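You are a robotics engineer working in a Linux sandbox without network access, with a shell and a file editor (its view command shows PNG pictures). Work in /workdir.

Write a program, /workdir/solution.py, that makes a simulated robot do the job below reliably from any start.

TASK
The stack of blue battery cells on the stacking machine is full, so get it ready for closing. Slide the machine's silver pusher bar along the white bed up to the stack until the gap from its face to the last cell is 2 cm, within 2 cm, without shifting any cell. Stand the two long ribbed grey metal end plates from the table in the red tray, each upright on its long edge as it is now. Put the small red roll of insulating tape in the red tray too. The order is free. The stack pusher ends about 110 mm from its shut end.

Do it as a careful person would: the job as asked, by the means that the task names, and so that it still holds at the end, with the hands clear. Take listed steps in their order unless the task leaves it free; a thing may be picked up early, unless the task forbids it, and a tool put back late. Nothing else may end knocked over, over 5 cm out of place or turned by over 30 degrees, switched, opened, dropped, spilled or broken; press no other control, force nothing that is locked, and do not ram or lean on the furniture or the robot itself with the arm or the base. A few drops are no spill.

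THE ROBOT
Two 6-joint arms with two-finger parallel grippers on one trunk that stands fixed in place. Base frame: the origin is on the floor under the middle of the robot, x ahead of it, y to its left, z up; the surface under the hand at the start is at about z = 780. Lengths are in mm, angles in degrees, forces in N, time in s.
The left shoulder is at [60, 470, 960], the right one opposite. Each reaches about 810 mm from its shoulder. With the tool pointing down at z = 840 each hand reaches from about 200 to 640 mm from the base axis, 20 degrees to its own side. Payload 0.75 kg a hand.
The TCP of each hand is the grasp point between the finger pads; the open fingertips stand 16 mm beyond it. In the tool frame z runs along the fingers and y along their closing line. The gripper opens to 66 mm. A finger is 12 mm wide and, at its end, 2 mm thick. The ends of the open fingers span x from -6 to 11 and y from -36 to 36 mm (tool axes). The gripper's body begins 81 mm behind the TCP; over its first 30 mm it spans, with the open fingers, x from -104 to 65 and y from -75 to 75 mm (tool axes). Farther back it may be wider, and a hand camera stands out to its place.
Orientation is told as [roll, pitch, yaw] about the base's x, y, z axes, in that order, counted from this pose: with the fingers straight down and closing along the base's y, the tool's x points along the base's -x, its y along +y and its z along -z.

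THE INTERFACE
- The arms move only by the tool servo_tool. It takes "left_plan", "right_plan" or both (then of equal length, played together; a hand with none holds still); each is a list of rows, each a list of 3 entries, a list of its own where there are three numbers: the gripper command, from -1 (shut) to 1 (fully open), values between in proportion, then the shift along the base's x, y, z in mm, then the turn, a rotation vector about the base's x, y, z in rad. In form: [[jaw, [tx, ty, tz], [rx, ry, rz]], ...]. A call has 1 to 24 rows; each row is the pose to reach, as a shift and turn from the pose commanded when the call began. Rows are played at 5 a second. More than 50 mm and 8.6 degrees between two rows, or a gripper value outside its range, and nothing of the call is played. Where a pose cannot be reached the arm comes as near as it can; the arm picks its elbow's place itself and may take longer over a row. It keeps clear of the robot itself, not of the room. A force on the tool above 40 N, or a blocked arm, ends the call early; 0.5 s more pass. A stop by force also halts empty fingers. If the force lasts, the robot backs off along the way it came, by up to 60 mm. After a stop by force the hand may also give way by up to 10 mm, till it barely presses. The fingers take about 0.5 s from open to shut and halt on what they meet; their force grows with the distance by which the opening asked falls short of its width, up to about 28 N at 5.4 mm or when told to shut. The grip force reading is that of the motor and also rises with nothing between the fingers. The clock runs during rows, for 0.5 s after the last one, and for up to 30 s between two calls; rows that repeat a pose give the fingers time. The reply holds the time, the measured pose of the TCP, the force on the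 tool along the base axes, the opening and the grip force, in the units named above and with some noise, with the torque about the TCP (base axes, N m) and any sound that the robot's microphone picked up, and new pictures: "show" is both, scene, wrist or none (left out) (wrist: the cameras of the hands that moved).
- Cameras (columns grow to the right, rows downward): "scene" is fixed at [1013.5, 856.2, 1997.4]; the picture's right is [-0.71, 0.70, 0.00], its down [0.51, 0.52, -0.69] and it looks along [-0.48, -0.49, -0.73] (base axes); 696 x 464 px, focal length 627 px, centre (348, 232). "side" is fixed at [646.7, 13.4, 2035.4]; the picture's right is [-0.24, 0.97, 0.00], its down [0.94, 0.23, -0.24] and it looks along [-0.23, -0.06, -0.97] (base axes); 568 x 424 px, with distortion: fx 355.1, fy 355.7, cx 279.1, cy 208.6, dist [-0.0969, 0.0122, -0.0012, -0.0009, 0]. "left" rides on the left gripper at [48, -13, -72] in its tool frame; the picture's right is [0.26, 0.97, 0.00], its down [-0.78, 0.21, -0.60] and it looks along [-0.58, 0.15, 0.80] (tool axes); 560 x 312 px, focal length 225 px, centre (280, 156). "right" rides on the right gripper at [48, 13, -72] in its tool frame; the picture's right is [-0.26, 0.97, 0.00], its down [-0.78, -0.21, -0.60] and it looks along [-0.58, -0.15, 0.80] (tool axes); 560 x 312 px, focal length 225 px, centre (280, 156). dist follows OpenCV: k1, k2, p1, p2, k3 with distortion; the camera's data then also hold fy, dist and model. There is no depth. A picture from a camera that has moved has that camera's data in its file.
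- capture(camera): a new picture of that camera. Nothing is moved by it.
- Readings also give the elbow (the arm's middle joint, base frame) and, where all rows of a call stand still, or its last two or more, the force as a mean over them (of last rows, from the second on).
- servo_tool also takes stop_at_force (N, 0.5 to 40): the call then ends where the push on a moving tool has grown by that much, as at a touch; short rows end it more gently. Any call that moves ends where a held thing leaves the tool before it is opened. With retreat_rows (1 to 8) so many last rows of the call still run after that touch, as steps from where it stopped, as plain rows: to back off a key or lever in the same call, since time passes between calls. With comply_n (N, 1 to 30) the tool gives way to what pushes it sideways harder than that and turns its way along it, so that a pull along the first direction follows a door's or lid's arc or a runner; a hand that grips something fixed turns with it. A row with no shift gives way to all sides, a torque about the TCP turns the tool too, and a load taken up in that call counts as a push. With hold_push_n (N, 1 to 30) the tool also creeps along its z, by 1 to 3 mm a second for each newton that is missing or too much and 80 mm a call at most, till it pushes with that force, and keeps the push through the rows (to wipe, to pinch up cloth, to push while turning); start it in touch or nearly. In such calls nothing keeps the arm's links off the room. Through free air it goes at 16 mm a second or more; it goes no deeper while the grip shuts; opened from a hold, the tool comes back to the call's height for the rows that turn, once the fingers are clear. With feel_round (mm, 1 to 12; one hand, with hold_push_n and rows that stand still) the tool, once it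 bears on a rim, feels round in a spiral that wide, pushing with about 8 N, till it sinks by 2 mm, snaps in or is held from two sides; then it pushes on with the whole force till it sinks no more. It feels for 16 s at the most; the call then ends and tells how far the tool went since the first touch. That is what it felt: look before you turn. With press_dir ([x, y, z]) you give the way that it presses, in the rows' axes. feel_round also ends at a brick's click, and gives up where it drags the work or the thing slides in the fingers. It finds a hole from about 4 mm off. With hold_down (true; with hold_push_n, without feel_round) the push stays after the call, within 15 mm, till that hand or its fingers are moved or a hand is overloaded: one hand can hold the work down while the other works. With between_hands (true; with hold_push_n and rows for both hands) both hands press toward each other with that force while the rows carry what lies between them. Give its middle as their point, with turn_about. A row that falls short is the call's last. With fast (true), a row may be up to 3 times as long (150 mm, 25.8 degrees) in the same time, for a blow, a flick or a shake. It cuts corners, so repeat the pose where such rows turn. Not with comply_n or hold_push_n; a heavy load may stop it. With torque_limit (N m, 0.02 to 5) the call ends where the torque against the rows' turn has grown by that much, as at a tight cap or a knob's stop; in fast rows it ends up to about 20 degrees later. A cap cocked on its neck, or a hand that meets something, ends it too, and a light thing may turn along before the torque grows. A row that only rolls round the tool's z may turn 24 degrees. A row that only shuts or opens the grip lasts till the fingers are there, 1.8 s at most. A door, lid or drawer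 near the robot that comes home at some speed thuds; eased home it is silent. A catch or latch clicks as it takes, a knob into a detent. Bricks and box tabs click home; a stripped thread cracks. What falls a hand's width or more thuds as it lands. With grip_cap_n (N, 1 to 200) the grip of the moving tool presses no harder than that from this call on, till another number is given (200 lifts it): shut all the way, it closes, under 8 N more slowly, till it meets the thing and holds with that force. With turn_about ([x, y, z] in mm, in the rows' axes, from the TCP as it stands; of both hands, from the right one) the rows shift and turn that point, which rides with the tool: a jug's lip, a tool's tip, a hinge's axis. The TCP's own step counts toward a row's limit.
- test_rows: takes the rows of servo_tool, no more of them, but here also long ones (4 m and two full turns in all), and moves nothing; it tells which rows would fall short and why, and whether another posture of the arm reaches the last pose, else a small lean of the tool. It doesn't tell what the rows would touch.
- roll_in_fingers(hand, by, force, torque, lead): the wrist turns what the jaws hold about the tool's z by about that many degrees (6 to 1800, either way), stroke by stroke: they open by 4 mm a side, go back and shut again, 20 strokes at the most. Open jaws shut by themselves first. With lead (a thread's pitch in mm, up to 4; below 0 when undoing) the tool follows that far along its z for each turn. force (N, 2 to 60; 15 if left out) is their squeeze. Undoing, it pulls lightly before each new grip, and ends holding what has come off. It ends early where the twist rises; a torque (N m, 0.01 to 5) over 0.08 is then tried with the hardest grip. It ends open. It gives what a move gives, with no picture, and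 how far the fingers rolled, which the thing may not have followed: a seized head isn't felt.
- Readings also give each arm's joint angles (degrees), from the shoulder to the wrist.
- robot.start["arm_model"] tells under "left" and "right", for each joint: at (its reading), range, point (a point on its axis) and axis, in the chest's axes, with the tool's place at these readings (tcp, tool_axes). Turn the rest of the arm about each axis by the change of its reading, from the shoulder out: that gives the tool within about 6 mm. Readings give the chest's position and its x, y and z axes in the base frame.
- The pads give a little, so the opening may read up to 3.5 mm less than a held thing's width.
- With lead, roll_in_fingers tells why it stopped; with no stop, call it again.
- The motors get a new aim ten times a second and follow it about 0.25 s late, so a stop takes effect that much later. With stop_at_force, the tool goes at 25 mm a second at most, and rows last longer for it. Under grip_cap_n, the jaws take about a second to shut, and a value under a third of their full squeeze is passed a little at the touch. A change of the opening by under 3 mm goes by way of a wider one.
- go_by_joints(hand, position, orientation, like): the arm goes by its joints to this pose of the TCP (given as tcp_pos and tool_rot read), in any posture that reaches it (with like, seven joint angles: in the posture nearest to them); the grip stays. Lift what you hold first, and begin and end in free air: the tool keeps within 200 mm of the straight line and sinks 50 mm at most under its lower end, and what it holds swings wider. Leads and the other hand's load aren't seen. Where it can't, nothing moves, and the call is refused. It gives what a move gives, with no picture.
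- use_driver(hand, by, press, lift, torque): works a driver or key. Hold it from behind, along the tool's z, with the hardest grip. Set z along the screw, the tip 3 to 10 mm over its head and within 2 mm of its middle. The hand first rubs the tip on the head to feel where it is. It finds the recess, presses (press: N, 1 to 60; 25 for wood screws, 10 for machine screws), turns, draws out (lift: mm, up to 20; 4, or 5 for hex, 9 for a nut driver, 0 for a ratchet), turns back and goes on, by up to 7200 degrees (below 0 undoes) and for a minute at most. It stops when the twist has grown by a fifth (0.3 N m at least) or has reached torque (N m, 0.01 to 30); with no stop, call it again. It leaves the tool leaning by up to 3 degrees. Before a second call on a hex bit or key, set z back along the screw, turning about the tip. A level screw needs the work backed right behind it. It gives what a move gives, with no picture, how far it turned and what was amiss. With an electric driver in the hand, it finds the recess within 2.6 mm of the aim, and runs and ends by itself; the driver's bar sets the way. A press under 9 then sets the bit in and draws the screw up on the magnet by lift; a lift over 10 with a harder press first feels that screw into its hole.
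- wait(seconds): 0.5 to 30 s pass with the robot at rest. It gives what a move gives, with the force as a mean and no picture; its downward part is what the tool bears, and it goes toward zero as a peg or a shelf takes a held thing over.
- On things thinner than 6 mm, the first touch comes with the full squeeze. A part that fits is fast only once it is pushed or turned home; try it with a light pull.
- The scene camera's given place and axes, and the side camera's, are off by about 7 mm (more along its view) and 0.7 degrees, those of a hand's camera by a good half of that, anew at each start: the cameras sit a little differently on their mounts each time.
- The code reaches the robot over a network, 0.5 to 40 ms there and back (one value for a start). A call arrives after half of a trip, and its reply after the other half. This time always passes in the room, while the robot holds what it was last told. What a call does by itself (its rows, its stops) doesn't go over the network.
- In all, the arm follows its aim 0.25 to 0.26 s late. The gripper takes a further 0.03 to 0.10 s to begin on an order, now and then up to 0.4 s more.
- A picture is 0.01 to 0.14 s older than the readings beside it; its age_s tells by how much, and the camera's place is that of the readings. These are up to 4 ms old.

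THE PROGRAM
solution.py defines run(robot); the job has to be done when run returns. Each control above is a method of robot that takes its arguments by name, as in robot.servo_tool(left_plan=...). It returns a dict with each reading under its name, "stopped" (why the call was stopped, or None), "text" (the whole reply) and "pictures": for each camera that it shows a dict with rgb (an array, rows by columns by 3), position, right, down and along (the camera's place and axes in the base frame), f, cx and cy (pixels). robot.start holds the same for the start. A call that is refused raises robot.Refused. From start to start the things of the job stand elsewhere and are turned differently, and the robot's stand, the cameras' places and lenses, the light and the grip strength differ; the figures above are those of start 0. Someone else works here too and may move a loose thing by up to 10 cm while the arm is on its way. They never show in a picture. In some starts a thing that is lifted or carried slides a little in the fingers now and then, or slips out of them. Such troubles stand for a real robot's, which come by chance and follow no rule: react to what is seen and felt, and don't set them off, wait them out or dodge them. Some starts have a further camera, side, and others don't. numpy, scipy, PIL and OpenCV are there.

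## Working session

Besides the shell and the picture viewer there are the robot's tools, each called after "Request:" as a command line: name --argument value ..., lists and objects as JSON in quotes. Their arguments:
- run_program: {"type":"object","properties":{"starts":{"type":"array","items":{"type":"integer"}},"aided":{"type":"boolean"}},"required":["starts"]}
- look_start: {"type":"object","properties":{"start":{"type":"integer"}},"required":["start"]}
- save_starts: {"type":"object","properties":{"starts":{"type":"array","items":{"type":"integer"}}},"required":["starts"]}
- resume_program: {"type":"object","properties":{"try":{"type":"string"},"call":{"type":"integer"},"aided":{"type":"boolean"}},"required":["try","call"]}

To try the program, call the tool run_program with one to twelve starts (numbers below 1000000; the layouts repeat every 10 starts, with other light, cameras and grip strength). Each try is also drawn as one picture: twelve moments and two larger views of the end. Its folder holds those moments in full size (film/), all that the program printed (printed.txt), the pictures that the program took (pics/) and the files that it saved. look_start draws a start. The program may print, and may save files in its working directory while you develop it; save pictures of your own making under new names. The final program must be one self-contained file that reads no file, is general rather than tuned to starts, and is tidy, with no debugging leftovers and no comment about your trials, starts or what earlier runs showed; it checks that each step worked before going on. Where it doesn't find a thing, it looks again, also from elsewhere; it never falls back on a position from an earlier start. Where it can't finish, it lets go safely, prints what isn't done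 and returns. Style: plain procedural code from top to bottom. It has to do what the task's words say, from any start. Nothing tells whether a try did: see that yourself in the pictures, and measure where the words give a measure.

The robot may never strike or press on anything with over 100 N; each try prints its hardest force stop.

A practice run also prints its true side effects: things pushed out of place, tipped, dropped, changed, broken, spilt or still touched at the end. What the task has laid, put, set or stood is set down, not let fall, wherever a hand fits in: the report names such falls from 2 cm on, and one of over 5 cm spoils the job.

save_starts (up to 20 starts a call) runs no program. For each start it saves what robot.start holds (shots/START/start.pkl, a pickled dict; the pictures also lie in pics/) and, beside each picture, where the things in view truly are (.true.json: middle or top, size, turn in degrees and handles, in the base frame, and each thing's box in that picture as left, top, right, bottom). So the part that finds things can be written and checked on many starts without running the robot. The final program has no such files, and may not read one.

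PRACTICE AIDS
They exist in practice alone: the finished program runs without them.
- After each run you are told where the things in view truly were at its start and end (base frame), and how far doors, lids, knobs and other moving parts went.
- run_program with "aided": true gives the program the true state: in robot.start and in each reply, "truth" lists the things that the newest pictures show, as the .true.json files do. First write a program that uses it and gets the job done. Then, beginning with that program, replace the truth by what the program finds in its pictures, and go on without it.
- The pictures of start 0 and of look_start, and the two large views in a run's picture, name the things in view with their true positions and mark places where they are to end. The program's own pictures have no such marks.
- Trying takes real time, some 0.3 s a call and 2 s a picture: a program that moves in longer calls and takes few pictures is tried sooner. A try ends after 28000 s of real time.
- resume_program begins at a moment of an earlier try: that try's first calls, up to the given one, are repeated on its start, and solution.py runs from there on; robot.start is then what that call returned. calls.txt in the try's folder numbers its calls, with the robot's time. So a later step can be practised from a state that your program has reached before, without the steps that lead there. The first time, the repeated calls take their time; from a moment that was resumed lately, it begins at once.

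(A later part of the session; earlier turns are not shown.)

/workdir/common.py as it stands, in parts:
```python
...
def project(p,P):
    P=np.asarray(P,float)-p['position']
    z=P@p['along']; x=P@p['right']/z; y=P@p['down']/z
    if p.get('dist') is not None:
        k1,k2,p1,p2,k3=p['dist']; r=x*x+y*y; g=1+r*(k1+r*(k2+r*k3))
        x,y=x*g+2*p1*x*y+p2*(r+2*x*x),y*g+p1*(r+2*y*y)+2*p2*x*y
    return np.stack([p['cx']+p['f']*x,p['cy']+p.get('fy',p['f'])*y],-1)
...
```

View /workdir/pics/a.png

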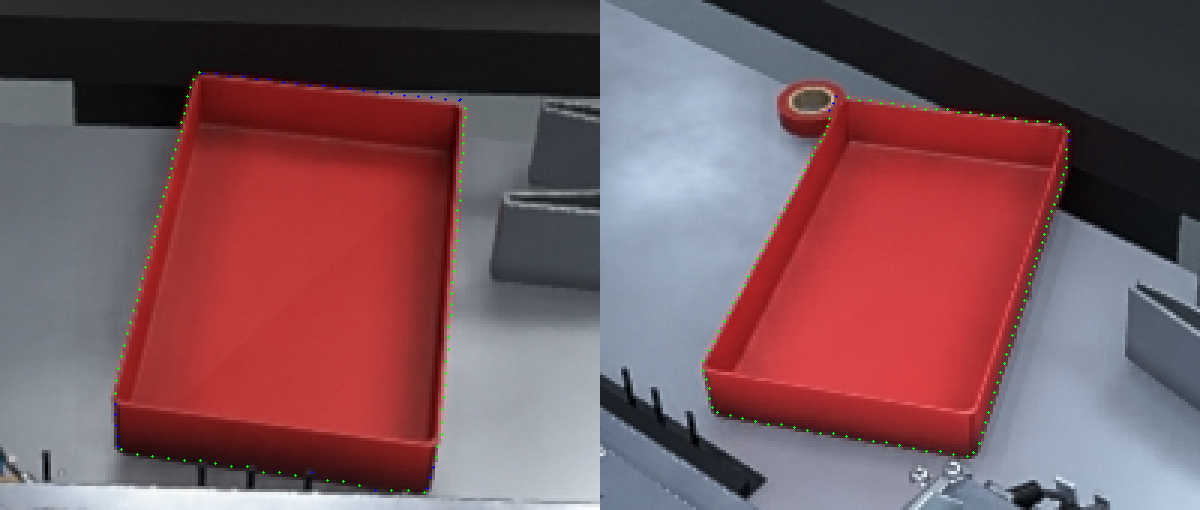

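```bash
cd /workdir; cat > dev/p1_base.py <<'E'
"""Puts the tape and both end plates in the red tray and slides the pusher up to the cell stack.

Things are found by fitting their known outlines to the edges in a picture. Lengths are in mm,
angles in degrees, and poses are 4 x 4 matrices in the base frame. The frame of a thing lies in
the middle of its foot, with x along its length.
"""
import itertools

import cv2
import numpy as np
from scipy.spatial.transform import Rotation

# The robot.
TOOL_DOWN = np.diag([-1.0, 1.0, -1.0])
UPPER_ARM, FOREARM, WRIST_TO_TCP = 306, 300, 200
FULL_OPENING = 66

# The things.
TABLE_Z = 780
TRAY_HALF = np.array([164, 99])
TRAY_HEIGHT, TRAY_WALL = 50, 4
PLATE_HALF = np.array([150, 13])
PLATE_HEIGHT = 72
TAPE_RADIUS, TAPE_CORE, TAPE_HEIGHT = 31, 19.3, 19
WANTED_GAP = 20


class Trouble(Exception):
    """A step did not work."""


# ---------------------------------------------------------------- geometry

def turn(*rotation_vector):
    return Rotation.from_rotvec(rotation_vector, degrees=True).as_matrix()


def frame(position, axes):
    pose = np.eye(4)
    pose[:3, :3], pose[:3, 3] = axes, position
    return pose


def standing(x, y, z, yaw=0):
    return frame([x, y, z], turn(0, 0, yaw))


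def tool_at(position, roll, pitch, yaw):
    axes = Rotation.from_euler("xyz", [roll, pitch, yaw], degrees=True).as_matrix()
    return frame(position, axes @ TOOL_DOWN)


def about(pivot, axes):
    return frame(pivot - axes @ pivot, axes)


def raised(pose, height):
    return standing(0, 0, height) @ pose


def apply(pose, points):
    return np.asarray(points, float) @ pose[:3, :3].T + pose[:3, 3]


def seen_from(pose, points):
    return (np.asarray(points, float) - pose[:3, 3]) @ pose[:3, :3]


def heading(vector):
    return np.degrees(np.arctan2(vector[1], vector[0]))


def wrap(angle, period=360):
    return (angle + period / 2) % period - period / 2


def tilt_of(pose):
    return np.degrees(np.arccos(np.clip(pose[2, 2], -1, 1)))


def apart(first, second):
    return np.linalg.norm(first[:2, 3] - second[:2, 3])


def box(xs, ys, zs):
    return np.array(list(itertools.product(xs, ys, zs)), float)


def block(half, bottom, top):
    return box((-half[0], half[0]), (-half[1], half[1]), (bottom, top))


def ring(radius, z):
    angles = np.linspace(0, 2 * np.pi, 36, endpoint=False)
    return np.column_stack([radius * np.cos(angles), radius * np.sin(angles), np.full(36, z)])


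PLATE_BODY = block(PLATE_HALF, 0, PLATE_HEIGHT)
TAPE_BODY = np.vstack([ring(TAPE_RADIUS, 0), ring(TAPE_RADIUS, TAPE_HEIGHT)])


# ---------------------------------------------------------------- outlines
# An outline gives, for each colour channel, short pieces of edge in the thing's frame as a camera
# at `eye` sees them. In the picture, the channel is stronger to the right of each piece.

def chain(corners, spacing):
    pieces = []
    for start, end in zip(corners[:-1], corners[1:]):
        count = max(1, round(np.linalg.norm(np.subtract(end, start)) / spacing))
        line = np.linspace(start, end, count + 1)
        pieces += zip(line[:-1], line[1:])
    return np.array(pieces)


def loop(corners, spacing):
    return chain([*corners, corners[0]], spacing)


def silhouette(corners, eye, spacing):
    flat = (corners - eye)[:, :2] / (eye[2] - corners[:, 2:])
    order = cv2.convexHull(flat.astype(np.float32), clockwise=True, returnPoints=False)
    return loop(corners[order.ravel()], spacing)


def tray_outline(eye):
    return {"red": silhouette(block(TRAY_HALF, 3, TRAY_HEIGHT), eye, 8)}


def core_outline(eye):
    """The cardboard core of the tape, which also shows against the red tray."""
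    return {"red": loop(ring(TAPE_CORE, TAPE_HEIGHT), 9)}


def tape_outline(eye):
    return {"red": np.vstack([core_outline(eye)["red"], silhouette(TAPE_BODY, eye, 9)])}


def plate_outline(eye):
    """The five dark pockets between the ribs of an upright end plate."""
    pockets = [(-147, -81.4, -6, 10), (-74.5, -28.5, 10, 10), (-23, 23, 10, 10),
               (28.5, 74.5, 10, 10), (81.4, 147, 10, -6)]
    z = PLATE_HEIGHT
    return {"light": np.vstack([loop([(x0, -10, z), (x1, -10, z), (x1, y1, z), (x0, y0, z)], 5)
                                for x0, x1, y0, y1 in pockets])}


def finger_outline(eye):
    """The ends of the fully open fingers, in the tool frame."""
    edge = np.array([[-15, 3.7, -20], [-2.3, 0.2, 15], [7.5, 0.2, 15], [7.5, 2, 15], [13.4, 15.5, -15]])
    edge[:, 1] += FULL_OPENING / 2
    return {"light": np.vstack([chain(edge * [1, -1, 1], 2), chain(edge[::-1], 2)])}


# ---------------------------------------------------------------- pictures

def make_view(picture):
    rgb = cv2.GaussianBlur(picture["rgb"].astype(np.float32), (0, 0), 0.6)
    red, green, blue = rgb.transpose(2, 0, 1)
    channels = {"light": 0.5 * np.log(rgb.mean(2) + 15),
                "red": 2 * np.clip((red - green) / (red + green + 40), 0, 0.35)}
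    axes = np.column_stack([picture["right"], picture["down"], picture["along"]])
    return dict(picture, channels=channels, pose=frame(picture["position"], axes))


def project(view, points):
    local = seen_from(view["pose"], points)
    depth = np.maximum(local[..., 2], 1.0)
    x, y = local[..., 0] / depth, local[..., 1] / depth
    if view.get("dist") is not None:
        k1, k2, p1, p2, k3 = view["dist"]
        rr = x * x + y * y
        gain = 1 + rr * (k1 + rr * (k2 + rr * k3))
        x, y = (x * gain + 2 * p1 * x * y + p2 * (rr + 2 * x * x),
                y * gain + 2 * p2 * x * y + p1 * (rr + 2 * y * y))
    pixels = np.stack([view["cx"] + view["f"] * x, view["cy"] + view.get("fy", view["f"]) * y], -1)
    return np.clip(pixels - 0.5, -9999, 9999)


def sample(view, channel, pixels):
    return cv2.remap(view["channels"][channel], pixels.astype(np.float32), None, cv2.INTER_LINEAR,
                     borderValue=np.nan)


def blank_out(view, corners):
    """Marks the part of the picture that a convex body covers as unseen."""
    covered = np.zeros(view["rgb"].shape[:2], np.uint8)
    cv2.fillConvexPoly(covered, cv2.convexHull(project(view, corners).round().astype(np.int32)), 1)
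    for image in view["channels"].values():
        image[covered > 0] = np.nan


def search(view, outline, centre, reach, yaws, cell, count=1):
    """Tries an outline all over a level area. Gives the best places as rows of x, y, z, yaw, score."""
    eye, centre = view["pose"][:3, 3], np.asarray(centre, float)
    poses = [standing(*centre, yaw) for yaw in yaws]
    shapes = [{channel: apply(pose, edges) for channel, edges in outline(seen_from(pose, eye)).items()}
              for pose in poses]
    level = max(edges[..., 2].max() for edges in shapes[0].values())
    for shape in shapes:
        for channel, edges in shape.items():
            on_level = eye + (edges - eye) * (level - eye[2]) / (edges[..., 2:] - eye[2])
            shape[channel] = (on_level - centre)[..., :2] / cell
    rim = 2 + int(max(abs(edges).max() for shape in shapes for edges in shape.values()))
    nx, ny = (np.broadcast_to(reach, 2) / cell).astype(int)
    x, y = np.mgrid[-nx - rim:nx + rim + 1, -ny - rim:ny + rim + 1] * cell
    pixels = project(view, np.dstack([centre[0] + x, centre[1] + y, np.full(x.shape, level)]))
    scores = np.zeros((len(yaws), 2 * nx + 1, 2 * ny + 1), np.float32)
    for channel in shapes[0]:
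        slope = np.nan_to_num(np.gradient(cv2.GaussianBlur(sample(view, channel, pixels), (3, 3), 0.6)))
        slope /= np.hypot(np.hypot(*slope), 0.03)
        for score, shape in zip(scores, shapes):
            along = shape[channel][:, 1] - shape[channel][:, 0]
            normals = along[:, ::-1] * [1, -1] / (np.linalg.norm(along, axis=1, keepdims=True) + 1e-9)
            normals /= len(normals) * len(shape)
            for (i, j), (a, b) in zip(shape[channel].mean(1).round().astype(int) + rim, normals.tolist()):
                window = slope[:, i:i + 2 * nx + 1, j:j + 2 * ny + 1]
                score += a * window[0] + b * window[1]
    best, found = scores.max(0), []
    for _ in range(count):
        i, j = np.unravel_index(best.argmax(), best.shape)
        found.append([centre[0] + (i - nx) * cell, centre[1] + (j - ny) * cell, centre[2],
                      yaws[scores[:, i, j].argmax()], best[i, j]])
        cv2.circle(best, (int(j), int(i)), int(15 / cell), -1, -1)
    return np.array(found)


def find_edges(view, channel, edges, reach):
    """Looks across each piece of edge. Gives the pixel found, the normal, the contrast and if it shows."""
    ends, middle = project(view, edges), project(view, edges.mean(1))
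    along = ends[:, 1] - ends[:, 0]
    normals = along[:, ::-1] * [-1, 1] / (np.linalg.norm(along, axis=1, keepdims=True) + 1e-9)
    steps = np.arange(-reach - 1, reach + 1.1, 0.25)
    profile = sample(view, channel, middle[:, None] + steps[:, None] * normals[:, None])
    rise = np.nan_to_num(profile[:, 8:] - profile[:, :-8])
    best = (rise * (1 - 0.5 * (steps[4:-4] / max(reach, 5)) ** 2)).argmax(1)
    return (middle + steps[best + 4, None] * normals, normals, rise.max(1),
            np.isfinite(profile[:, len(steps) // 2]))


def fit(view, outline, place, start, mean, spread, reaches):
    """Adjusts the values, kept near their mean, till the outline at place(values) lies on the edges.

    Gives the values, the share of the shown outline that matches, and the share that shows.
    """
    values = np.array(start, float)
    prior = np.diag(1 / np.square(spread, dtype=float))
    for reach in reaches:
        pose = place(values)
        shape = outline(seen_from(pose, view["pose"][:3, 3]))
        points = np.vstack(list(shape.values())).mean(1)
        measured = [find_edges(view, channel, apply(pose, edges), reach) for channel, edges in shape.items()]
        found, normals, contrast, shown = map(np.concatenate, zip(*measured))
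        clear = contrast > 0.045
        for _ in range(3):
            nudged = np.vstack([values, values + 0.01 * np.eye(len(values))])
            pixels = project(view, [apply(place(each), points) for each in nudged])
            misses = ((pixels - found) * normals).sum(2)
            slopes = (misses[1:] - misses[0]) / 0.01
            weighted = slopes * clear / (1 + (3 * misses[0] / reach) ** 2) ** 2 / (reach / 2) ** 2
            values -= np.linalg.solve(weighted @ slopes.T + prior,
                                      weighted @ misses[0] + prior @ (values - mean))
    matches = clear & shown & (abs(misses[0]) < 1.3)
    dbg_fit(view, found, matches, shown)  #DBG
    return values, matches.sum() / max(shown.sum(), 1), shown.mean()


E
cat > dev/p2_move.py <<'E'
# ---------------------------------------------------------------- moving

def new_arm(robot, hand):
    """What is known of an arm. `skew` turns the read tool to the true one; `mount` shifts its camera."""
    side = 1 if hand == "left" else -1
    arm = {"robot": robot, "hand": hand, "side": side, "reply": robot.start, "opening": FULL_OPENING,
           "shoulder": np.add(robot.start["chest position"], [60, 470 * side, 0]),
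           "skew": np.zeros(3), "mount": None, "scene_offset": None, "load": None}
    arm["aim"] = read_pose(arm)
    return arm


def reading(arm, name):
    return arm["reply"][f"{arm['hand']}_{name}"]


def read_pose(arm):
    return tool_at(reading(arm, "tcp_pos"), *reading(arm, "tool_rot"))


def true_pose(arm):
    pose = read_pose(arm)
    return about(pose[:3, 3], turn(*arm["skew"])) @ pose


def as_read(arm, pose):
    return about(pose[:3, 3], turn(*-arm["skew"])) @ pose


def bearing(arm, point):
    return heading(point - arm["shoulder"])


def tool_angles(arm, pose):
    """Roll, pitch and yaw, with the yaw counted the way that the last joint can turn."""
    roll, pitch, yaw = Rotation.from_matrix(pose[:3, :3] @ TOOL_DOWN).as_euler("xyz", degrees=True)
    ahead = bearing(arm, pose[:3, 3])
    return np.array([roll, pitch, ahead + wrap(yaw - ahead)])


def reachable(arm, pose, spare=0):
    pose = as_read(arm, pose)
    wrist = apply(pose, [0, 0, -WRIST_TO_TCP]) - arm["shoulder"]
    span, outward = np.linalg.norm(wrist), np.linalg.norm(wrist[:2])
    if outward < 150 or span > UPPER_ARM + FOREARM - 10 - spare:
        return False
    droop = np.arccos((FOREARM ** 2 + span ** 2 - UPPER_ARM ** 2) / (2 * FOREARM * span))
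    rise = np.arctan2(wrist[2], outward) - droop
    forearm = np.append(np.cos(rise) * wrist[:2] / outward, np.sin(rise))
    bend = np.degrees(np.arccos(forearm @ pose[:3, 2]))
    return 15 < bend < 121 and abs(tool_angles(arm, pose)[2] - heading(wrist)) < 155


def play(arm, aim, speed=1.0, **options):
    """Sends the hand straight to a pose as the motors read it. Tells whether nothing stopped it."""
    start, end = (np.append(pose[:3, 3], tool_angles(arm, pose)) for pose in (arm["aim"], aim))
    length = max(np.linalg.norm((end - start)[:3]) / 40, np.linalg.norm((end - start)[3:]) / 7)
    line = np.linspace(start, end, max(1, int(np.ceil(length / speed))) + 1)[1:]
    jaw = 2 * arm["opening"] / FULL_OPENING - 1
    for part in np.array_split(line, (len(line) + 23) // 24):
        poses = [tool_at(row[:3], *row[3:]) for row in part]
        rows = [[jaw, (pose - arm["aim"])[:3, 3].tolist(),
                 Rotation.from_matrix(pose[:3, :3] @ arm["aim"][:3, :3].T).as_rotvec().tolist()]
                for pose in poses]
        arm["reply"] = arm["robot"].servo_tool(**{arm["hand"] + "_plan": rows}, **options)
        if arm["reply"]["stopped"] or "out of reach" in arm["reply"]["text"]:
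            arm["aim"] = read_pose(arm)
            return False
        arm["aim"] = poses[-1]
    return True


def move(arm, pose, speed=1.0):
    if not play(arm, as_read(arm, pose), speed):
        raise Trouble(f"the {arm['hand']} arm was stopped: {arm['reply']['stopped'] or 'out of reach'}")


def set_jaws(arm, opening, **options):
    """Moves the fingers alone. Gives the opening that they come to."""
    arm["opening"] = opening
    play(arm, arm["aim"], **options)
    return reading(arm, "opening")


def travel(arm, pose):
    """Takes the empty hand to a pose by a way that passes over the things on the table."""
    safe_z = TABLE_Z + PLATE_HEIGHT + 70
    here = true_pose(arm)
    if here[2, 3] < safe_z - 15:
        move(arm, raised(here, safe_z - here[2, 3]), 0.6)
    arm["opening"] = FULL_OPENING
    move(arm, raised(pose, max(0, safe_z - pose[2, 3])))
    if pose[2, 3] < safe_z:
        move(arm, pose)


def creep(arm, pose, stride=12):
    """Goes up or down to a pose in strides, each making up for what the soft joints fell short by.

    It ends early where the hand bears on something. Gives how far above the pose it ended.
    """
    goal = as_read(arm, pose)
    strides = int(np.ceil(abs(goal[2, 3] - read_pose(arm)[2, 3]) / stride))
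    for _ in range(strides + 4):
        here = read_pose(arm)[:3, 3]
        left = goal[:3, 3] - here
        if abs(left).max() < 1.2 or (left[2] < 0 and reading(arm, "wrist_force")[2] > 18):
            break
        step = np.append(left[:2], np.clip(left[2], -stride, stride))
        lead = np.clip(arm["aim"][:3, 3] - here, -12, [12, 12, 25])
        if not play(arm, frame(here + step + lead, goal[:3, :3]), 0.2):
            raise Trouble(f"the {arm['hand']} hand was stopped: {arm['reply']['stopped'] or 'out of reach'}")
    return read_pose(arm)[2, 3] - goal[2, 3]


def park(arm):
    travel(arm, tool_at(arm["shoulder"] + [230, -40 * arm["side"], 140], 0, 0, 0))


# ---------------------------------------------------------------- looking

def calibrate_mount(arm):
    """Finds how the hand camera sits on its mount from where the open fingers show."""
    view, tool = make_view(arm["reply"]["pictures"][arm["hand"]]), read_pose(arm)
    steps = np.arange(-13.5, 14, 1.5)
    shifts = box(steps, steps, steps)
    ends = project(view, apply(tool, finger_outline(None)["light"] - shifts[:, None, None]))
    along = ends[:, :, 1] - ends[:, :, 0]
    across = 2.5 * along[..., ::-1] * [-1, 1] / np.linalg.norm(along, axis=2, keepdims=True)
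    rise = sample(view, "light", ends.mean(2) + across) - sample(view, "light", ends.mean(2) - across)
    start = shifts[np.clip(np.nan_to_num(rise), -0.3, 0.3).sum(1).argmax()]
    mount, match, _ = fit(view, finger_outline, lambda shift: tool @ standing(*-shift),
                          start, np.zeros(3), [6, 6, 6], (3, 2))
    trace("mount", arm["hand"], mount, match)  #DBG
    if match > 0.7:
        arm["mount"] = mount


def hand_view(arm):
    """The newest picture of a hand camera, with its true place and without the fingers."""
    view, tool = make_view(arm["reply"]["pictures"][arm["hand"]]), true_pose(arm)
    view["pose"] = tool @ standing(*arm["mount"]) @ np.linalg.inv(read_pose(arm)) @ view["pose"]
    finger = np.vstack([box((-3, 8), (-0.5, 3), [16]), box((-22, 18), (1, 26), [-38])])
    knuckle = box((-22, 19), (18, 75), (-24, -38))
    for part, side in itertools.product((finger, knuckle), (-1, 1)):
        blank_out(view, apply(tool, (part + [0, reading(arm, "opening") / 2, 0]) * [1, side, 1]))
    return view


def look(arm):
    play(arm, arm["aim"], show="wrist")
    if arm["mount"] is None:
        calibrate_mount(arm)
    if arm["mount"] is None:
        raise Trouble(f"the {arm['hand']} camera does not show the fingers clearly")
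    return hand_view(arm)


def look_at(arm, point, distance, yaw):
    """Takes a picture, from as steeply above as the arm can, with the point between the fingers."""
    toward = np.array([-0.55, 0.15 * arm["side"], 0.82])
    for pitch in range(20, -41, -5):
        pose = tool_at(point, 0, pitch, yaw) @ standing(*-distance * toward)
        if reachable(arm, pose, 15):
            travel(arm, pose)
            return look(arm)
    raise Trouble(f"the {arm['hand']} hand cannot get a view of {np.round(point)}")


def refine(arm, view, outline, start, spread=(20, 20, 3, 10, 1, 1, 0.3), reaches=(4, 2, 2)):
    """Fits x, y, z and yaw of a level thing, and a rest of the hand's skew, to a hand picture."""
    pivot = true_pose(arm)[:3, 3]
    start = np.append(start[:4], [0, 0, 0])
    return fit(view, outline, lambda values: about(pivot, turn(*-values[4:])) @ standing(*values[:4]),
               start, start, spread, reaches)


def fixed_view(robot, camera="scene"):
    return make_view(robot.capture(camera=camera)["pictures"][camera])


def watch_tray(robot, world):
    """The tray's x, y, z and yaw as the scene camera has them now."""
    view, last = fixed_view(robot), world["scene_tray"]
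    if last is None:
        found = search(view, tray_outline, [400, 0, TABLE_Z], (250, 600), np.arange(0, 180, 3), 5)[0]
    else:
        found = search(view, tray_outline, last[:3], 200, last[3] + np.arange(-90, 90, 3), 5)[0]
        unmoved = search(view, tray_outline, last[:3], 0, last[3:], 5)[0]
        trace("watch", found, unmoved)  #DBG
        if found[4] < max(unmoved[4] + 0.06, 0.35):
            return last
    if found[4] < 0.35:
        raise Trouble("the red tray is not in view")
    spread = [20, 20, 15 if last is None else 0.1, 5]
    world["scene_tray"] = fit(view, tray_outline, lambda values: standing(*values),
                              found[:4], found[:4], spread, (4, 2, 2))[0]
    trace("scene tray", world["scene_tray"], found[4])  #DBG
    return world["scene_tray"]


def calibrate_on_tray(arm, world):
    """Looks at the tray to find the hand's skew and how far off the scene camera is for this arm."""
    seen = watch_tray(arm["robot"], world)
    middle = np.array([*seen[:2], TABLE_Z])
    for swing in (0, -30, 30):
        arm["skew"] = np.zeros(3)
        view = look_at(arm, middle + [0, 0, TRAY_HEIGHT], 230, bearing(arm, middle) + swing)
        pivot, starts = true_pose(arm)[:3, 3], []
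        for skew in box((-5, -2.5, 0, 2.5, 5), (-5, -2.5, 0, 2.5, 5), [0]):
            skewed = dict(view, pose=about(pivot, turn(*skew)) @ view["pose"])
            found = search(skewed, tray_outline, middle, 70, seen[3] + np.arange(-9, 10, 3), 6)[0]
            starts.append([*found[:4], *skew, found[4]])
        values, match, shown = fit(
            view, tray_outline, lambda each: about(pivot, turn(*-each[4:])) @ standing(*each[:4]),
            max(starts, key=lambda each: each[7])[:7], [*middle, seen[3], 0, 0, 0],
            [40, 40, 5, 0.7, 4, 4, 3], (8, 5, 3, 2))
        trace("calibrate", arm["hand"], values, match, shown)  #DBG
        if match > 0.65 and shown > 0.45 and np.allclose(watch_tray(arm["robot"], world), seen, atol=2):
            arm["skew"], arm["scene_offset"], arm["table"] = values[4:], values[:4] - seen, values[2]
            return
    raise Trouble(f"the {arm['hand']} camera does not find the tray")


def tray_pose(arm, world):
    return standing(*watch_tray(arm["robot"], world) + arm["scene_offset"])


def find_tape(arm, view, tray, near, reach):
    """The tape's pose on the table or in the tray, or None."""
    for outline, z in ((tape_outline, arm["table"]), (core_outline, arm["table"] + TRAY_WALL)):
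        for found in search(view, outline, [*near[:2], z], reach, [0], 2, 2):
            values, match, shown = refine(arm, view, outline, found)
            trace("tape", outline.__name__, found, values, match, shown)  #DBG
            if found[4] > 0.4 and match > 0.75 and shown > 0.5:
                return standing(*values[:3])
    return None


def find_plates(arm, view, near, reach, yaws=range(0, 360, 2), floor=0):
    """The poses of the upright end plates in a hand picture, the clearest first."""
    fits = []
    for found in search(view, plate_outline, [*near[:2], arm["table"] + floor], reach, yaws, 2, 6):
        if found[4] > 0.2:
            values, match, shown = refine(arm, view, plate_outline, found, reaches=(3, 2, 2))
            trace("plate?", found, values, match, shown)  #DBG
            if match > 0.6 and shown > 0.5:
                fits.append((match * np.sqrt(shown), standing(*values[:4])))
    plates = []
    for _, plate in sorted(fits, key=lambda each: -each[0]):
        if all((abs(seen_from(other, plate[:3, 3])[:2]) > [290, 20]).any() for other in plates):
            plates.append(plate)
    return plates


E
cat > dev/p3_job.py <<'E'
# ---------------------------------------------------------------- room for the fingers

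def in_tray(tray, pose):
    return (abs(seen_from(tray, pose[:3, 3])[:2]) < TRAY_HALF).all()


def finger_room(tool, opening, tray, plates=()):
    """How near the outer sides of the fingers come to the tray's walls and to the plates."""
    back = np.linspace(0, 80, 17)
    points = apply(tool, np.vstack([
        np.column_stack([2 + edge * (5 + 0.3 * back), side * (opening / 2 + 2 + 0.45 * back), 15 - back])
        for edge in (-1, 1) for side in (-1, 1)]))
    local = seen_from(tray, points)
    beside = abs((abs(local[:, :2]) - TRAY_HALF).max(1) + TRAY_WALL / 2) - TRAY_WALL / 2
    room = np.maximum(beside, local[:, 2] - TRAY_HEIGHT).min()
    for plate in plates:
        local = seen_from(plate, points)
        beside = (abs(local[:, :2]) - PLATE_HALF).max(1)
        room = min(room, np.maximum(beside, local[:, 2] - PLATE_HEIGHT).min())
    return room


# ---------------------------------------------------------------- holding things

def check_hold(arm):
    """Looks at what the hand holds and notes how it now sits in the fingers. Gives the picture."""
    load, view = arm["load"], look(arm)
    if abs(reading(arm, "opening") - load["width"]) > 6:
        raise Trouble(f"the {load['name']} is not between the fingers")
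    tool = true_pose(arm)

    def slid(values):
        return frame(values[:3], turn(*values[3:])) @ load["pose"]

    fits = []
    for x, z, swing in sorted(box((0, -7, 7), (0, 6, 12), (0, -6, 6, -12, 12)), key=np.linalg.norm):
        fits.append(fit(view, load["outline"], lambda values: tool @ slid(values), [x, 0, z, 0, swing, 0],
                        np.zeros(6), [8, 2, 8, 1.5, 8, 1.5], (10, 6, 3, 2)))
        if fits[-1][1] > 0.75:
            break
    values, match, _ = max(fits, key=lambda each: each[1])
    trace("hold", values, match, len(fits))  #DBG
    if match > 0.45:
        load["pose"] = slid(values)
    trace("held at", apply(tool @ load["pose"], [0, 0, load["body"][:, 2].mean()]), heading((tool @ load["pose"])[:, 0]), tilt_of(tool @ load["pose"]))  #DBG
    blank_out(view, apply(tool @ load["pose"], 1.03 * load["body"]))
    return view


def lowest_point(arm, tool):
    return apply(tool @ arm["load"]["pose"], arm["load"]["body"])[:, 2].min()


def with_load_at(arm, tool, z):
    """The tool pose, raised or lowered so that the lowest point of the load is at that height."""
    return raised(tool, z - lowest_point(arm, tool))


def pick_up(arm, thing, grip, load):
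    """Lowers the fingers round a thing, shuts them and lifts it a little."""
    if creep(arm, grip) > 6:
        raise Trouble(f"the fingers met something on the way down to the {load['name']}")
    arm["load"] = dict(load, pose=np.linalg.inv(true_pose(arm)) @ thing)
    set_jaws(arm, 0, grip_cap_n=200)
    check_hold(arm)
    creep(arm, raised(grip, 15))
    check_hold(arm)


def let_go(arm, opening):
    set_jaws(arm, opening)
    arm["load"] = None
    creep(arm, raised(true_pose(arm), 45), 15)


def put_down_safely(arm):
    """After a failed step: lowers what is still held till it bears, and opens the fingers."""
    if arm["load"] is not None and reading(arm, "opening") > 2:
        creep(arm, with_load_at(arm, true_pose(arm), arm["table"] - 2), 8)
        let_go(arm, min(FULL_OPENING, reading(arm, "opening") + 14))
    arm["load"] = None


# ---------------------------------------------------------------- the tape

def toward_left_arm(tray):
    """The tray's pose, turned so that its y points to the side that the left arm reaches best."""
    return tray if seen_from(tray, [60, 470, 0])[1] > 0 else tray @ standing(0, 0, 0, 180)


def seek_tape(arm, world):
    """Looks for the tape where the fixed cameras suggest, then all over the table."""
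    tray, spots = tray_pose(arm, world), []
    view = fixed_view(arm["robot"])
    for outline in (tape_outline, core_outline):
        found = search(view, outline, [400, 0, TABLE_Z], (250, 600), [0], 2)[0]
        trace("scene tape", found)  #DBG
        if found[4] > 0.55:
            spots.append(found[:2])
    spots += [tray[:2, 3], *box((330, 480), (-150, -320, -490), [0])[:, :2]]
    for spot in spots:
        point = np.array([*spot, TABLE_Z])
        tape = find_tape(arm, look_at(arm, point, 210, bearing(arm, point)), tray, spot, 220)
        if tape is not None:
            return tape
    raise Trouble("the tape is not found")


def tape_grip(arm, tape, side, lean, tray, plates=()):
    """The best way to pinch the roll's wall with the finger of that side in the hole, and its merit."""
    best, ahead = (-np.inf, None), bearing(arm, tape[:3, 3])
    for swing in range(-90, 91, 15):
        grip = tool_at(tape[:3, 3] + [0, 0, 19], 0, -lean, ahead + swing) @ standing(-2, -22.5 * side, 0)
        if reachable(arm, grip, 10) and reachable(arm, raised(grip, 75), 10):
            merit = min(finger_room(grip, 34, tray, plates), 20) - abs(swing) / 30 - lean / 5
            best = max(best, (merit, grip), key=lambda each: each[0])
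    return best


def tape_place(arm, side, lean, tray):
    """The best tool pose to set the tape down by the tray's far wall, and its merit."""
    spots = [toward_left_arm(tray) @ standing(along, -52, TRAY_WALL) for along in (-100, -50, 0, 50, 100)]
    spots.sort(key=lambda spot: np.linalg.norm(spot[:3, 3] - arm["shoulder"]))
    return max((tape_grip(arm, spot, side, lean, tray) for spot in spots), key=lambda each: each[0])


def stow_tape(arm, world):
    """One try at putting the tape in the tray. Tells whether it was there already."""
    tape, tray = seek_tape(arm, world), tray_pose(arm, world)
    if in_tray(tray, tape) and seen_from(toward_left_arm(tray), tape[:3, 3])[1] < -38:
        world["tape_in_tray"] = seen_from(toward_left_arm(tray), tape[:3, 3])
        return True
    ways = {(side, lean): tape_grip(arm, tape, side, lean, tray)[0] + tape_place(arm, side, lean, tray)[0]
            for side in (1, -1) for lean in (0, 10, 20, 30)}
    side, lean = max(ways, key=ways.get)
    trace("tape way", side, lean, ways[side, lean])  #DBG
    if ways[side, lean] == -np.inf:
        raise Trouble("the tape or the tray is out of reach")
    grip = tape_grip(arm, tape, side, lean, tray)[1]
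    move(arm, raised(grip, 90))
    arm["opening"] = 34
    move(arm, raised(grip, 55), 0.4)
    close_up = find_tape(arm, look(arm), tray, tape[:3, 3], 16)
    if close_up is None:
        raise Trouble("the tape has moved")
    grip = standing(*(close_up - tape)[:3, 3]) @ grip
    pick_up(arm, close_up, grip, {"name": "tape", "outline": core_outline, "body": TAPE_BODY, "width": 14})

    carry_z = arm["table"] + TRAY_HEIGHT + 18
    creep(arm, with_load_at(arm, grip, carry_z), 30)
    for _ in range(3):
        place = tape_place(arm, side, lean, tray)[1]
        if place is None:
            raise Trouble("the tray is out of reach")
        move(arm, with_load_at(arm, place, carry_z + 6), 0.5)
        before, tray = tray, tray_pose(arm, world)
        if np.allclose(before, tray):
            break
    check_hold(arm)
    creep(arm, with_load_at(arm, place, tray[2, 3] + TRAY_WALL + 15), 20)
    check_hold(arm)
    if creep(arm, with_load_at(arm, place, tray[2, 3] + TRAY_WALL - 1), 8) > 12:
        raise Trouble("the tape does not come down to the tray's floor")
    let_go(arm, 30)
    return False


# ---------------------------------------------------------------- the end plates

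def seek_plates(arm, world, count):
    """Looks over the table, from one place after another, for upright plates outside the tray."""
    tray, plates = tray_pose(arm, world), []
    for x, y, yaw in ((340, 410, -90), (400, 420, 0), (440, 400, -70), (380, 560, 0), (400, 260, -30)):
        view = look_at(arm, np.array([x, y, TABLE_Z + PLATE_HEIGHT]), 250, yaw)
        for plate in find_plates(arm, view, [x, y], 190):
            if not in_tray(tray, plate) and all(apart(plate, other) > 24 for other in plates):
                plates.append(plate)
        if len(plates) >= count:
            break
    if not plates:
        raise Trouble("no upright end plate is found on the table")
    return plates


def plates_in_tray(arm, world):
    """The poses of the plates that stand in the tray."""
    tray = toward_left_arm(tray_pose(arm, world))
    middle = apply(tray, [0, 40, PLATE_HEIGHT])
    ahead = bearing(arm, middle)
    along = ahead + wrap(heading(tray[:, 0]) - ahead, 180)
    view = look_at(arm, middle, 220, along)
    yaws = along + np.append(np.arange(-30, 31, 2), np.arange(150, 211, 2))
    return [plate for plate in find_plates(arm, view, tray[:3, 3], 100, yaws, TRAY_WALL) if in_tray(tray, plate)]


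def plate_grip(end, lean):
    """The tool's pose in the frame of a plate that it grips across the middle."""
    return tool_at([0, 0, PLATE_HEIGHT - 24], 0, lean, end) @ standing(-2, 0, -8)


def plan_plate(arm, plate, slot):
    """Chooses a grip that the arm can bring from the plate to its slot with little turning."""
    ways = {}
    for end, lean, flip in itertools.product((0, 180), (0, -10, 10, -20, 20, -30, 30), (0, 180)):
        pick, place = plate @ plate_grip(end, lean), slot @ standing(0, 0, 0, flip) @ plate_grip(end, lean)
        if all(reachable(arm, raised(pose, up), 12) for pose in (pick, place) for up in (0, 100)):
            first, last = (tool_angles(arm, pose)[2] for pose in (pick, place))
            ways[end, lean] = min(ways.get((end, lean), np.inf),
                                  abs(last - first) + 4 * abs(lean) + abs(first + 45) / 2 + abs(last + 45) / 2)
    if not ways:
        raise Trouble("an end plate or the tray is out of reach")
    trace("plate way", min(ways, key=ways.get))  #DBG
    return plate_grip(*min(ways, key=ways.get))


def over_slot(arm, slot, z):
    """The tool pose that holds the plate upright over its slot, with its foot at that height."""
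    poses = [with_load_at(arm, slot @ standing(0, 0, 0, flip) @ np.linalg.inv(arm["load"]["pose"]), z)
             for flip in (0, 180)]
    poses = [pose for pose in poses if reachable(arm, pose)]
    if not poses:
        raise Trouble("the tray is out of reach")
    now = tool_angles(arm, true_pose(arm))[2]
    return min(poses, key=lambda pose: abs(tool_angles(arm, pose)[2] - now) + abs(tool_angles(arm, pose)[2] + 45) / 2)


def tray_below(arm, view, tray):
    """The tray's pose, corrected by the parts of its rim that show past the held plate."""
    start = [*tray[:3, 3], heading(tray[:, 0])]
    values, match, shown = refine(arm, view, tray_outline, start, (2, 2, 1, 2, 0.7, 0.7, 0.3), (8, 4, 2))
    trace("tray below", values, values[:4] - start, match, shown)  #DBG
    return standing(*values[:4]) if match > 0.5 else tray


def stow_plate(arm, world):
    """One try at standing one more plate in the tray. Tells whether both were there already."""
    stowed = plates_in_tray(arm, world)
    if len(stowed) == 2:
        return True
    plates = seek_plates(arm, world, 2 - len(stowed))
    tray = toward_left_arm(tray_pose(arm, world))
    slot = standing(0, 66 if stowed else 10, TRAY_WALL)
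    plate = max(plates, key=lambda each: each[0, 3])
    grip = plan_plate(arm, plate, tray @ slot)
    travel(arm, raised(plate @ grip, 100))
    arm["opening"] = 42
    move(arm, raised(plate @ grip, 55), 0.4)
    close_up = find_plates(arm, look(arm), plate[:3, 3], 14, heading(plate[:, 0]) + np.arange(-6, 7))
    if not close_up:
        raise Trouble("the end plate has moved")
    plate = close_up[0]
    pick_up(arm, plate, plate @ grip, {"name": "end plate", "outline": plate_outline, "body": PLATE_BODY, "width": 26})

    carry_z = arm["table"] + PLATE_HEIGHT + 18
    creep(arm, with_load_at(arm, plate @ grip, carry_z), 25)
    for _ in range(3):
        move(arm, over_slot(arm, tray @ slot, carry_z + 8), 0.5)
        before, tray = tray, toward_left_arm(tray_pose(arm, world))
        if np.allclose(before, tray):
            break
    for height in (TRAY_HEIGHT + 14, TRAY_HEIGHT - 20, TRAY_WALL - 2):
        below = tray_below(arm, check_hold(arm), tray)
        creep(arm, over_slot(arm, below @ slot, tray[2, 3] + height), 10)
    check_hold(arm)
    trace("foot", lowest_point(arm, true_pose(arm)) - tray[2, 3] - TRAY_WALL)  #DBG
    let_go(arm, 42)
    return False


E
cat > dev/p4_push.py <<'E'
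def close_pusher(arm, world):
    for p, pitch, yaw in (([480, 230, 1110], -10, -15), ([560, 210, 1100], -20, -15), ([600, 150, 1060], -35, -20), ([560, 130, 1070], -25, -15), ([640, 300, 1030], -45, 0)):
        pose = tool_at(p, 0, pitch, yaw)
        trace("machine", p, reachable(arm, pose))
        if reachable(arm, pose):
            move(arm, pose)
            look(arm)
    return True


E
cat > dev/p5_run.py <<'E'
# ---------------------------------------------------------------- the job

def keep_trying(step, arm, world, tries):
    """Repeats a step till it finds its work done. Gives None then, else what went wrong last."""
    trouble = "it could not be confirmed"
    for _ in range(tries):
        try:
            put_down_safely(arm)
            if arm["scene_offset"] is None:
                calibrate_on_tray(arm, world)
            if step(arm, world):
                return None
        except (Trouble, arm["robot"].Refused) as error:
            trouble = str(error)
            trace("TROUBLE", step.__name__, trouble)  #DBG
    return trouble


def run(robot):
    left, right = new_arm(robot, "left"), new_arm(robot, "right")
    world = {"scene_tray": None}
    calibrate_mount(left)
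    calibrate_mount(right)
    for name, step, arm, tries in (("putting the tape in the tray", stow_tape, right, 6),
                                   ("standing the end plates in the tray", stow_plate, left, 6),
                                   ("sliding the pusher up to the stack", close_pusher, left, 4)):
        trouble = keep_trying(step, arm, world, tries)
        if trouble:
            print(f"Not done: {name} ({trouble}).")
        put_down_safely(arm)
        park(arm)
E
cat > dev/dbg.py <<'E'


# ---- development wrapper
import pickle as _pk, traceback as _tb
np.set_printoptions(precision=1, suppress=True, linewidth=200)
_LOG, _TXT = [], []
def _f(a):
    if isinstance(a, (float, np.floating)): return '%.2f' % a
    if isinstance(a, np.ndarray): return '[' + ' '.join(('%.2f' if abs(x) < 1 else '%.1f') % x for x in a.ravel()) + ']'
    return str(a)
def trace(*a): _TXT.append('   # ' + ' '.join(map(_f, a)))
def dbg_fit(view, found, matches, shown): dbg_fit.last = (view, found, matches, shown)
class _Robot:
    def __init__(s, r): s.r = r; s.start = r.start; s.Refused = r.Refused; s.keep('start', {}, r.start)
    def keep(s, name, k, r):
        q = dict(r); q['pictures'] = {c: dict(p, rgb=cv2.imencode('.png', p['rgb'])[1]) for c, p in (r.get('pictures') or {}).items()}
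        _LOG.append((name, k, q))
    def __getattr__(s, name):
        def call(**k):
            r = getattr(s.r, name)(**k); s.keep(name, k, r)
            h = 'left' if 'left_plan' in k else 'right' if 'right_plan' in k else None
            t = f'{len(_LOG)-1} '
            if h:
                p = np.array(r[h + '_tcp_pos'])
                t += f"{h[0]} t{r['clock']:.0f} d{_f(np.array(k[h+'_plan'][-1][1]).round())} p{_f(p)} r{_f(np.array(r[h+'_tool_rot']))} F{np.round(r[h+'_wrist_force']).astype(int)} o{r[h+'_opening']}".replace('.00', '').replace('.0 ', ' ')
                if r.get('pictures'):
                    t += ' PIC'
                    tt = [u for u in r.get('truth', []) if u['name'] in ('ribbed end plate', 'insulating tape')]
                    if tt:
                        u = min(tt, key=lambda u: np.linalg.norm(p - u['centre'])); t += f" TRUE {u['name'][-5:]} {u['centre']} {u['yaw']} {u['tilt']}"
                t += ' '.join(' !' + l for l in r['text'].split('\n') if not l.startswith(('left_', 'right_', 'chest', 'clock', 'left joints', 'right joints')))
            else: t += name + ' ' + str(k)
            _TXT.append(t)
            return r
        return call
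_run = run
def run(robot):
    try: _run(_Robot(robot))
    except Exception: _TXT.append(_tb.format_exc()); print(_TXT[-1][-600:])
    finally:
        _pk.dump(_LOG, open('log.pkl', 'wb')); open('trace.txt', 'w').write('\n'.join(_TXT) + '\n')
E
cat > build.sh <<'E'
#!/bin/bash
# build.sh [final]
cd /workdir
cat dev/p[1-9]_*.py dev/dbg.py > dev/sol.py
if [ "$1" = final ]; then cat dev/p[1-9]_*.py | grep -v '#DBG' > solution.py; else cp dev/sol.py solution.py; fi
python3 -c "import ast;ast.parse(open('solution.py').read())" && wc -l solution.py
E
chmod +x build.sh; ./build.sh
cat >> common.py <<'E'
def rlog(name):
    import glob
    L=pickle.load(open(sorted(glob.glob(f'/workdir/runs/{name}'))[-1]+'/log.pkl','rb'))
    for n,k,r in L:
        for p in r['pictures'].values(): p['rgb']=cv2.imdecode(p['rgb'],1)
    return [r for n,k,r in L]
E
python3 - <<'E'
import sys; sys.path[:0]=['/workdir','/workdir/dev']
from common import load
import sol,types,numpy as np,time
M=np.load('dev/mounts.npy');M[1::2,1]*=-1
t=time.time()
for i in range(20):
    s,_=load(i);rb=types.SimpleNamespace(start=s)
    for h in('left','right'):
        a=sol.new_arm(rb,h);sol.calibrate_mount(a)
print([l.split()[-1] for l in sol._TXT],time.time()-t)
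E
```

```text
872 solution.py
['0.99', '0.82', '0.98', '0.85', '0.93', '0.93', '0.92', '0.85', '0.89', '0.93', '0.98', '0.93', '0.98', '0.86', '0.99', '0.82', '0.86', '0.94', '0.95', '0.99', '0.98', '0.86', '0.94', '0.90', '0.98', '0.68', '0.92', '0.88', '1.00', '0.92', '0.96', '0.87', '0.99', '0.90', '0.98', '0.95', '0.95', '0.90', '0.86', '0.90'] 10.768492460250854
```

Request:
run_program --starts '[0,9]' --aided true

```text
start 0: the program ran to its end; ended at 292 s after 285 calls; force stops 0; side effects: none; picture: runs/004_start0/film.png
truly, at the start (base frame, mm): stack pusher middle [788.0, 301.0, 899.0], slid to -150.0 (shut 90.0, open -500.0); ribbed end plate middle [274.0, 424.0, 816.0], turned 6.0 degrees; reject tray middle [395.0, 106.0, 805.0], turned 172.0 degrees; ribbed end plate middle [353.0, 400.0, 816.0], turned 0.0 degrees; insulating tape middle [390.0, -147.0, 789.0], turned 17.0 degrees; busbar middle [425.0, 563.0, 787.0], turned -87.0 degrees; stack press button middle [560.0, -485.0, 832.0], slid to -0.0 (shut 0.0, open 5.0); pusher back button middle [560.0, -430.0, 832.0], slid to -0.0 (shut 0.0, open 5.0); cell call button middle [560.0, -540.0, 832.0], slid to -0.0 (shut 0.0, open 5.0); busbar middle [473.0, 563.0, 787.0], turned -91.0 degrees; clamp switch middle [560.0, -608.0, 838.0], turned to -45.0 degrees (shut -45.0, open 45.0); busbar middle [425.0, 619.0, 787.0], turned -93.0 degrees
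truly, at the end (base frame, mm): stack pusher middle [788.0, 301.0, 899.0], slid to -150.0 (shut 90.0, open -500.0); ribbed end plate middle [399.0, 165.0, 820.0], turned 80.0 degrees; reject tray middle [395.0, 105.0, 805.0], turned 172.0 degrees; ribbed end plate middle [391.0, 112.0, 820.0], turned 81.0 degrees; insulating tape middle [285.0, 70.0, 793.0], turned 58.0 degrees; busbar middle [425.0, 563.0, 787.0], turned -87.0 degrees; pusher back button middle [560.0, -430.0, 832.0], slid to -0.0 (shut 0.0, open 5.0); busbar middle [473.0, 563.0, 787.0], turned -91.0 degrees; stack press button middle [560.0, -485.0, 832.0], slid to -0.0 (shut 0.0, open 5.0); busbar middle [425.0, 619.0, 787.0], turned -93.0 degrees; cell call button middle [560.0, -540.0, 832.0], slid to -0.0 (shut 0.0, open 5.0); busbar tray middle [450.0, 620.0, 790.0], turned -90.0 degrees; busbar middle [473.0, 619.0, 787.0], turned -94.0 degrees; clamp switch middle [560.0, -608.0, 838.0], turned to -45.0 degrees (shut -45.0, open 45.0); busbar middle [425.0, 675.0, 787.0], turned -94.0 degrees; busbar middle [473.0, 675.0, 787.0], turned -89.0 degrees
truly, parts that move: stack pusher slides from 90 (shut) to -500 (open) mm: -150 at the start, -150 to -150 on the way, -150 at the end; stack press button slides from 0 (shut) to 5 (open) mm: -0 at the start, -0 to -0 on the way, -0 at the end; pusher back button slides from 0 (shut) to 5 (open) mm: -0 at the start, -0 to -0 on the way, -0 at the end; cell call button slides from 0 (shut) to 5 (open) mm: -0 at the start, -0 to -0 on the way, -0 at the end; clamp switch turns from -45 (shut) to 45 (open) degrees: -45 at the start, -45 to -45 on the way, -45 at the end; main switch turns from -90 (shut) to 0 (open) degrees: 0 at the start, 0 to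 0 on the way, 0 at the end; feed start button slides from 0 (shut) to 5 (open) mm: -0 at the start, -0 to -0 on the way, -0 at the end; hold-down clamp slides from 0 (shut) to 10 (open) mm: -0 at the start, -0 to -0 on the way, -0 at the end
Not done: putting the tape in the tray (the tape is not found).

start 9: the program ran to its end; ended at 289 s after 273 calls; force stops 0; side effects: none; picture: runs/004_start9/film.png
truly, at the start (base frame, mm): stack pusher middle [788.0, 301.0, 899.0], slid to -150.0 (shut 90.0, open -500.0); ribbed end plate middle [274.0, 387.0, 816.0], turned -177.0 degrees; reject tray middle [404.0, 22.0, 805.0], turned 19.0 degrees; ribbed end plate middle [354.0, 354.0, 816.0], turned -11.0 degrees; insulating tape middle [367.0, -217.0, 789.0], turned 77.0 degrees; busbar middle [425.0, 563.0, 787.0], turned -87.0 degrees; busbar middle [473.0, 563.0, 787.0], turned -91.0 degrees; busbar middle [425.0, 619.0, 787.0], turned -93.0 degrees
truly, at the end (base frame, mm): stack pusher middle [788.0, 301.0, 899.0], slid to -150.0 (shut 90.0, open -500.0); ribbed end plate middle [378.0, 81.0, 820.0], turned 108.0 degrees; reject tray middle [404.0, 22.0, 805.0], turned 19.0 degrees; ribbed end plate middle [395.0, 29.0, 820.0], turned -71.0 degrees; insulating tape middle [323.0, -53.0, 793.0], turned 57.0 degrees; busbar middle [425.0, 563.0, 787.0], turned -87.0 degrees; busbar middle [473.0, 563.0, 787.0], turned -91.0 degrees; pusher back button middle [560.0, -430.0, 832.0], slid to -0.0 (shut 0.0, open 5.0); busbar middle [425.0, 619.0, 787.0], turned -93.0 degrees; stack press button middle [560.0, -485.0, 832.0], slid to -0.0 (shut 0.0, open 5.0); busbar tray middle [450.0, 620.0, 790.0], turned -90.0 degrees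; cell call button middle [560.0, -540.0, 832.0], slid to -0.0 (shut 0.0, open 5.0); busbar middle [473.0, 619.0, 787.0], turned -94.0 degrees; busbar middle [425.0, 675.0, 787.0], turned -94.0 degrees; clamp switch middle [560.0, -608.0, 838.0], turned to -45.0 degrees (shut -45.0, open 45.0); busbar middle [473.0, 675.0, 787.0], turned -89.0 degrees
truly, parts that move: stack pusher slides from 90 (shut) to -500 (open) mm: -150 at the start, -150 to -150 on the way, -150 at the end; pusher back button slides from 0 (shut) to 5 (open) mm: -0 at the start, -0 to -0 on the way, -0 at the end; stack press button slides from 0 (shut) to 5 (open) mm: -0 at the start, -0 to -0 on the way, -0 at the end; cell call button slides from 0 (shut) to 5 (open) mm: -0 at the start, -0 to -0 on the way, -0 at the end; clamp switch turns from -45 (shut) to 45 (open) degrees: -45 at the start, -45 to -45 on the way, -45 at the end; main switch turns from -90 (shut) to 0 (open) degrees: 0 at the start, 0 to 0 on the way, 0 at the end
Not done: putting the tape in the tray (the tape is not found).
```

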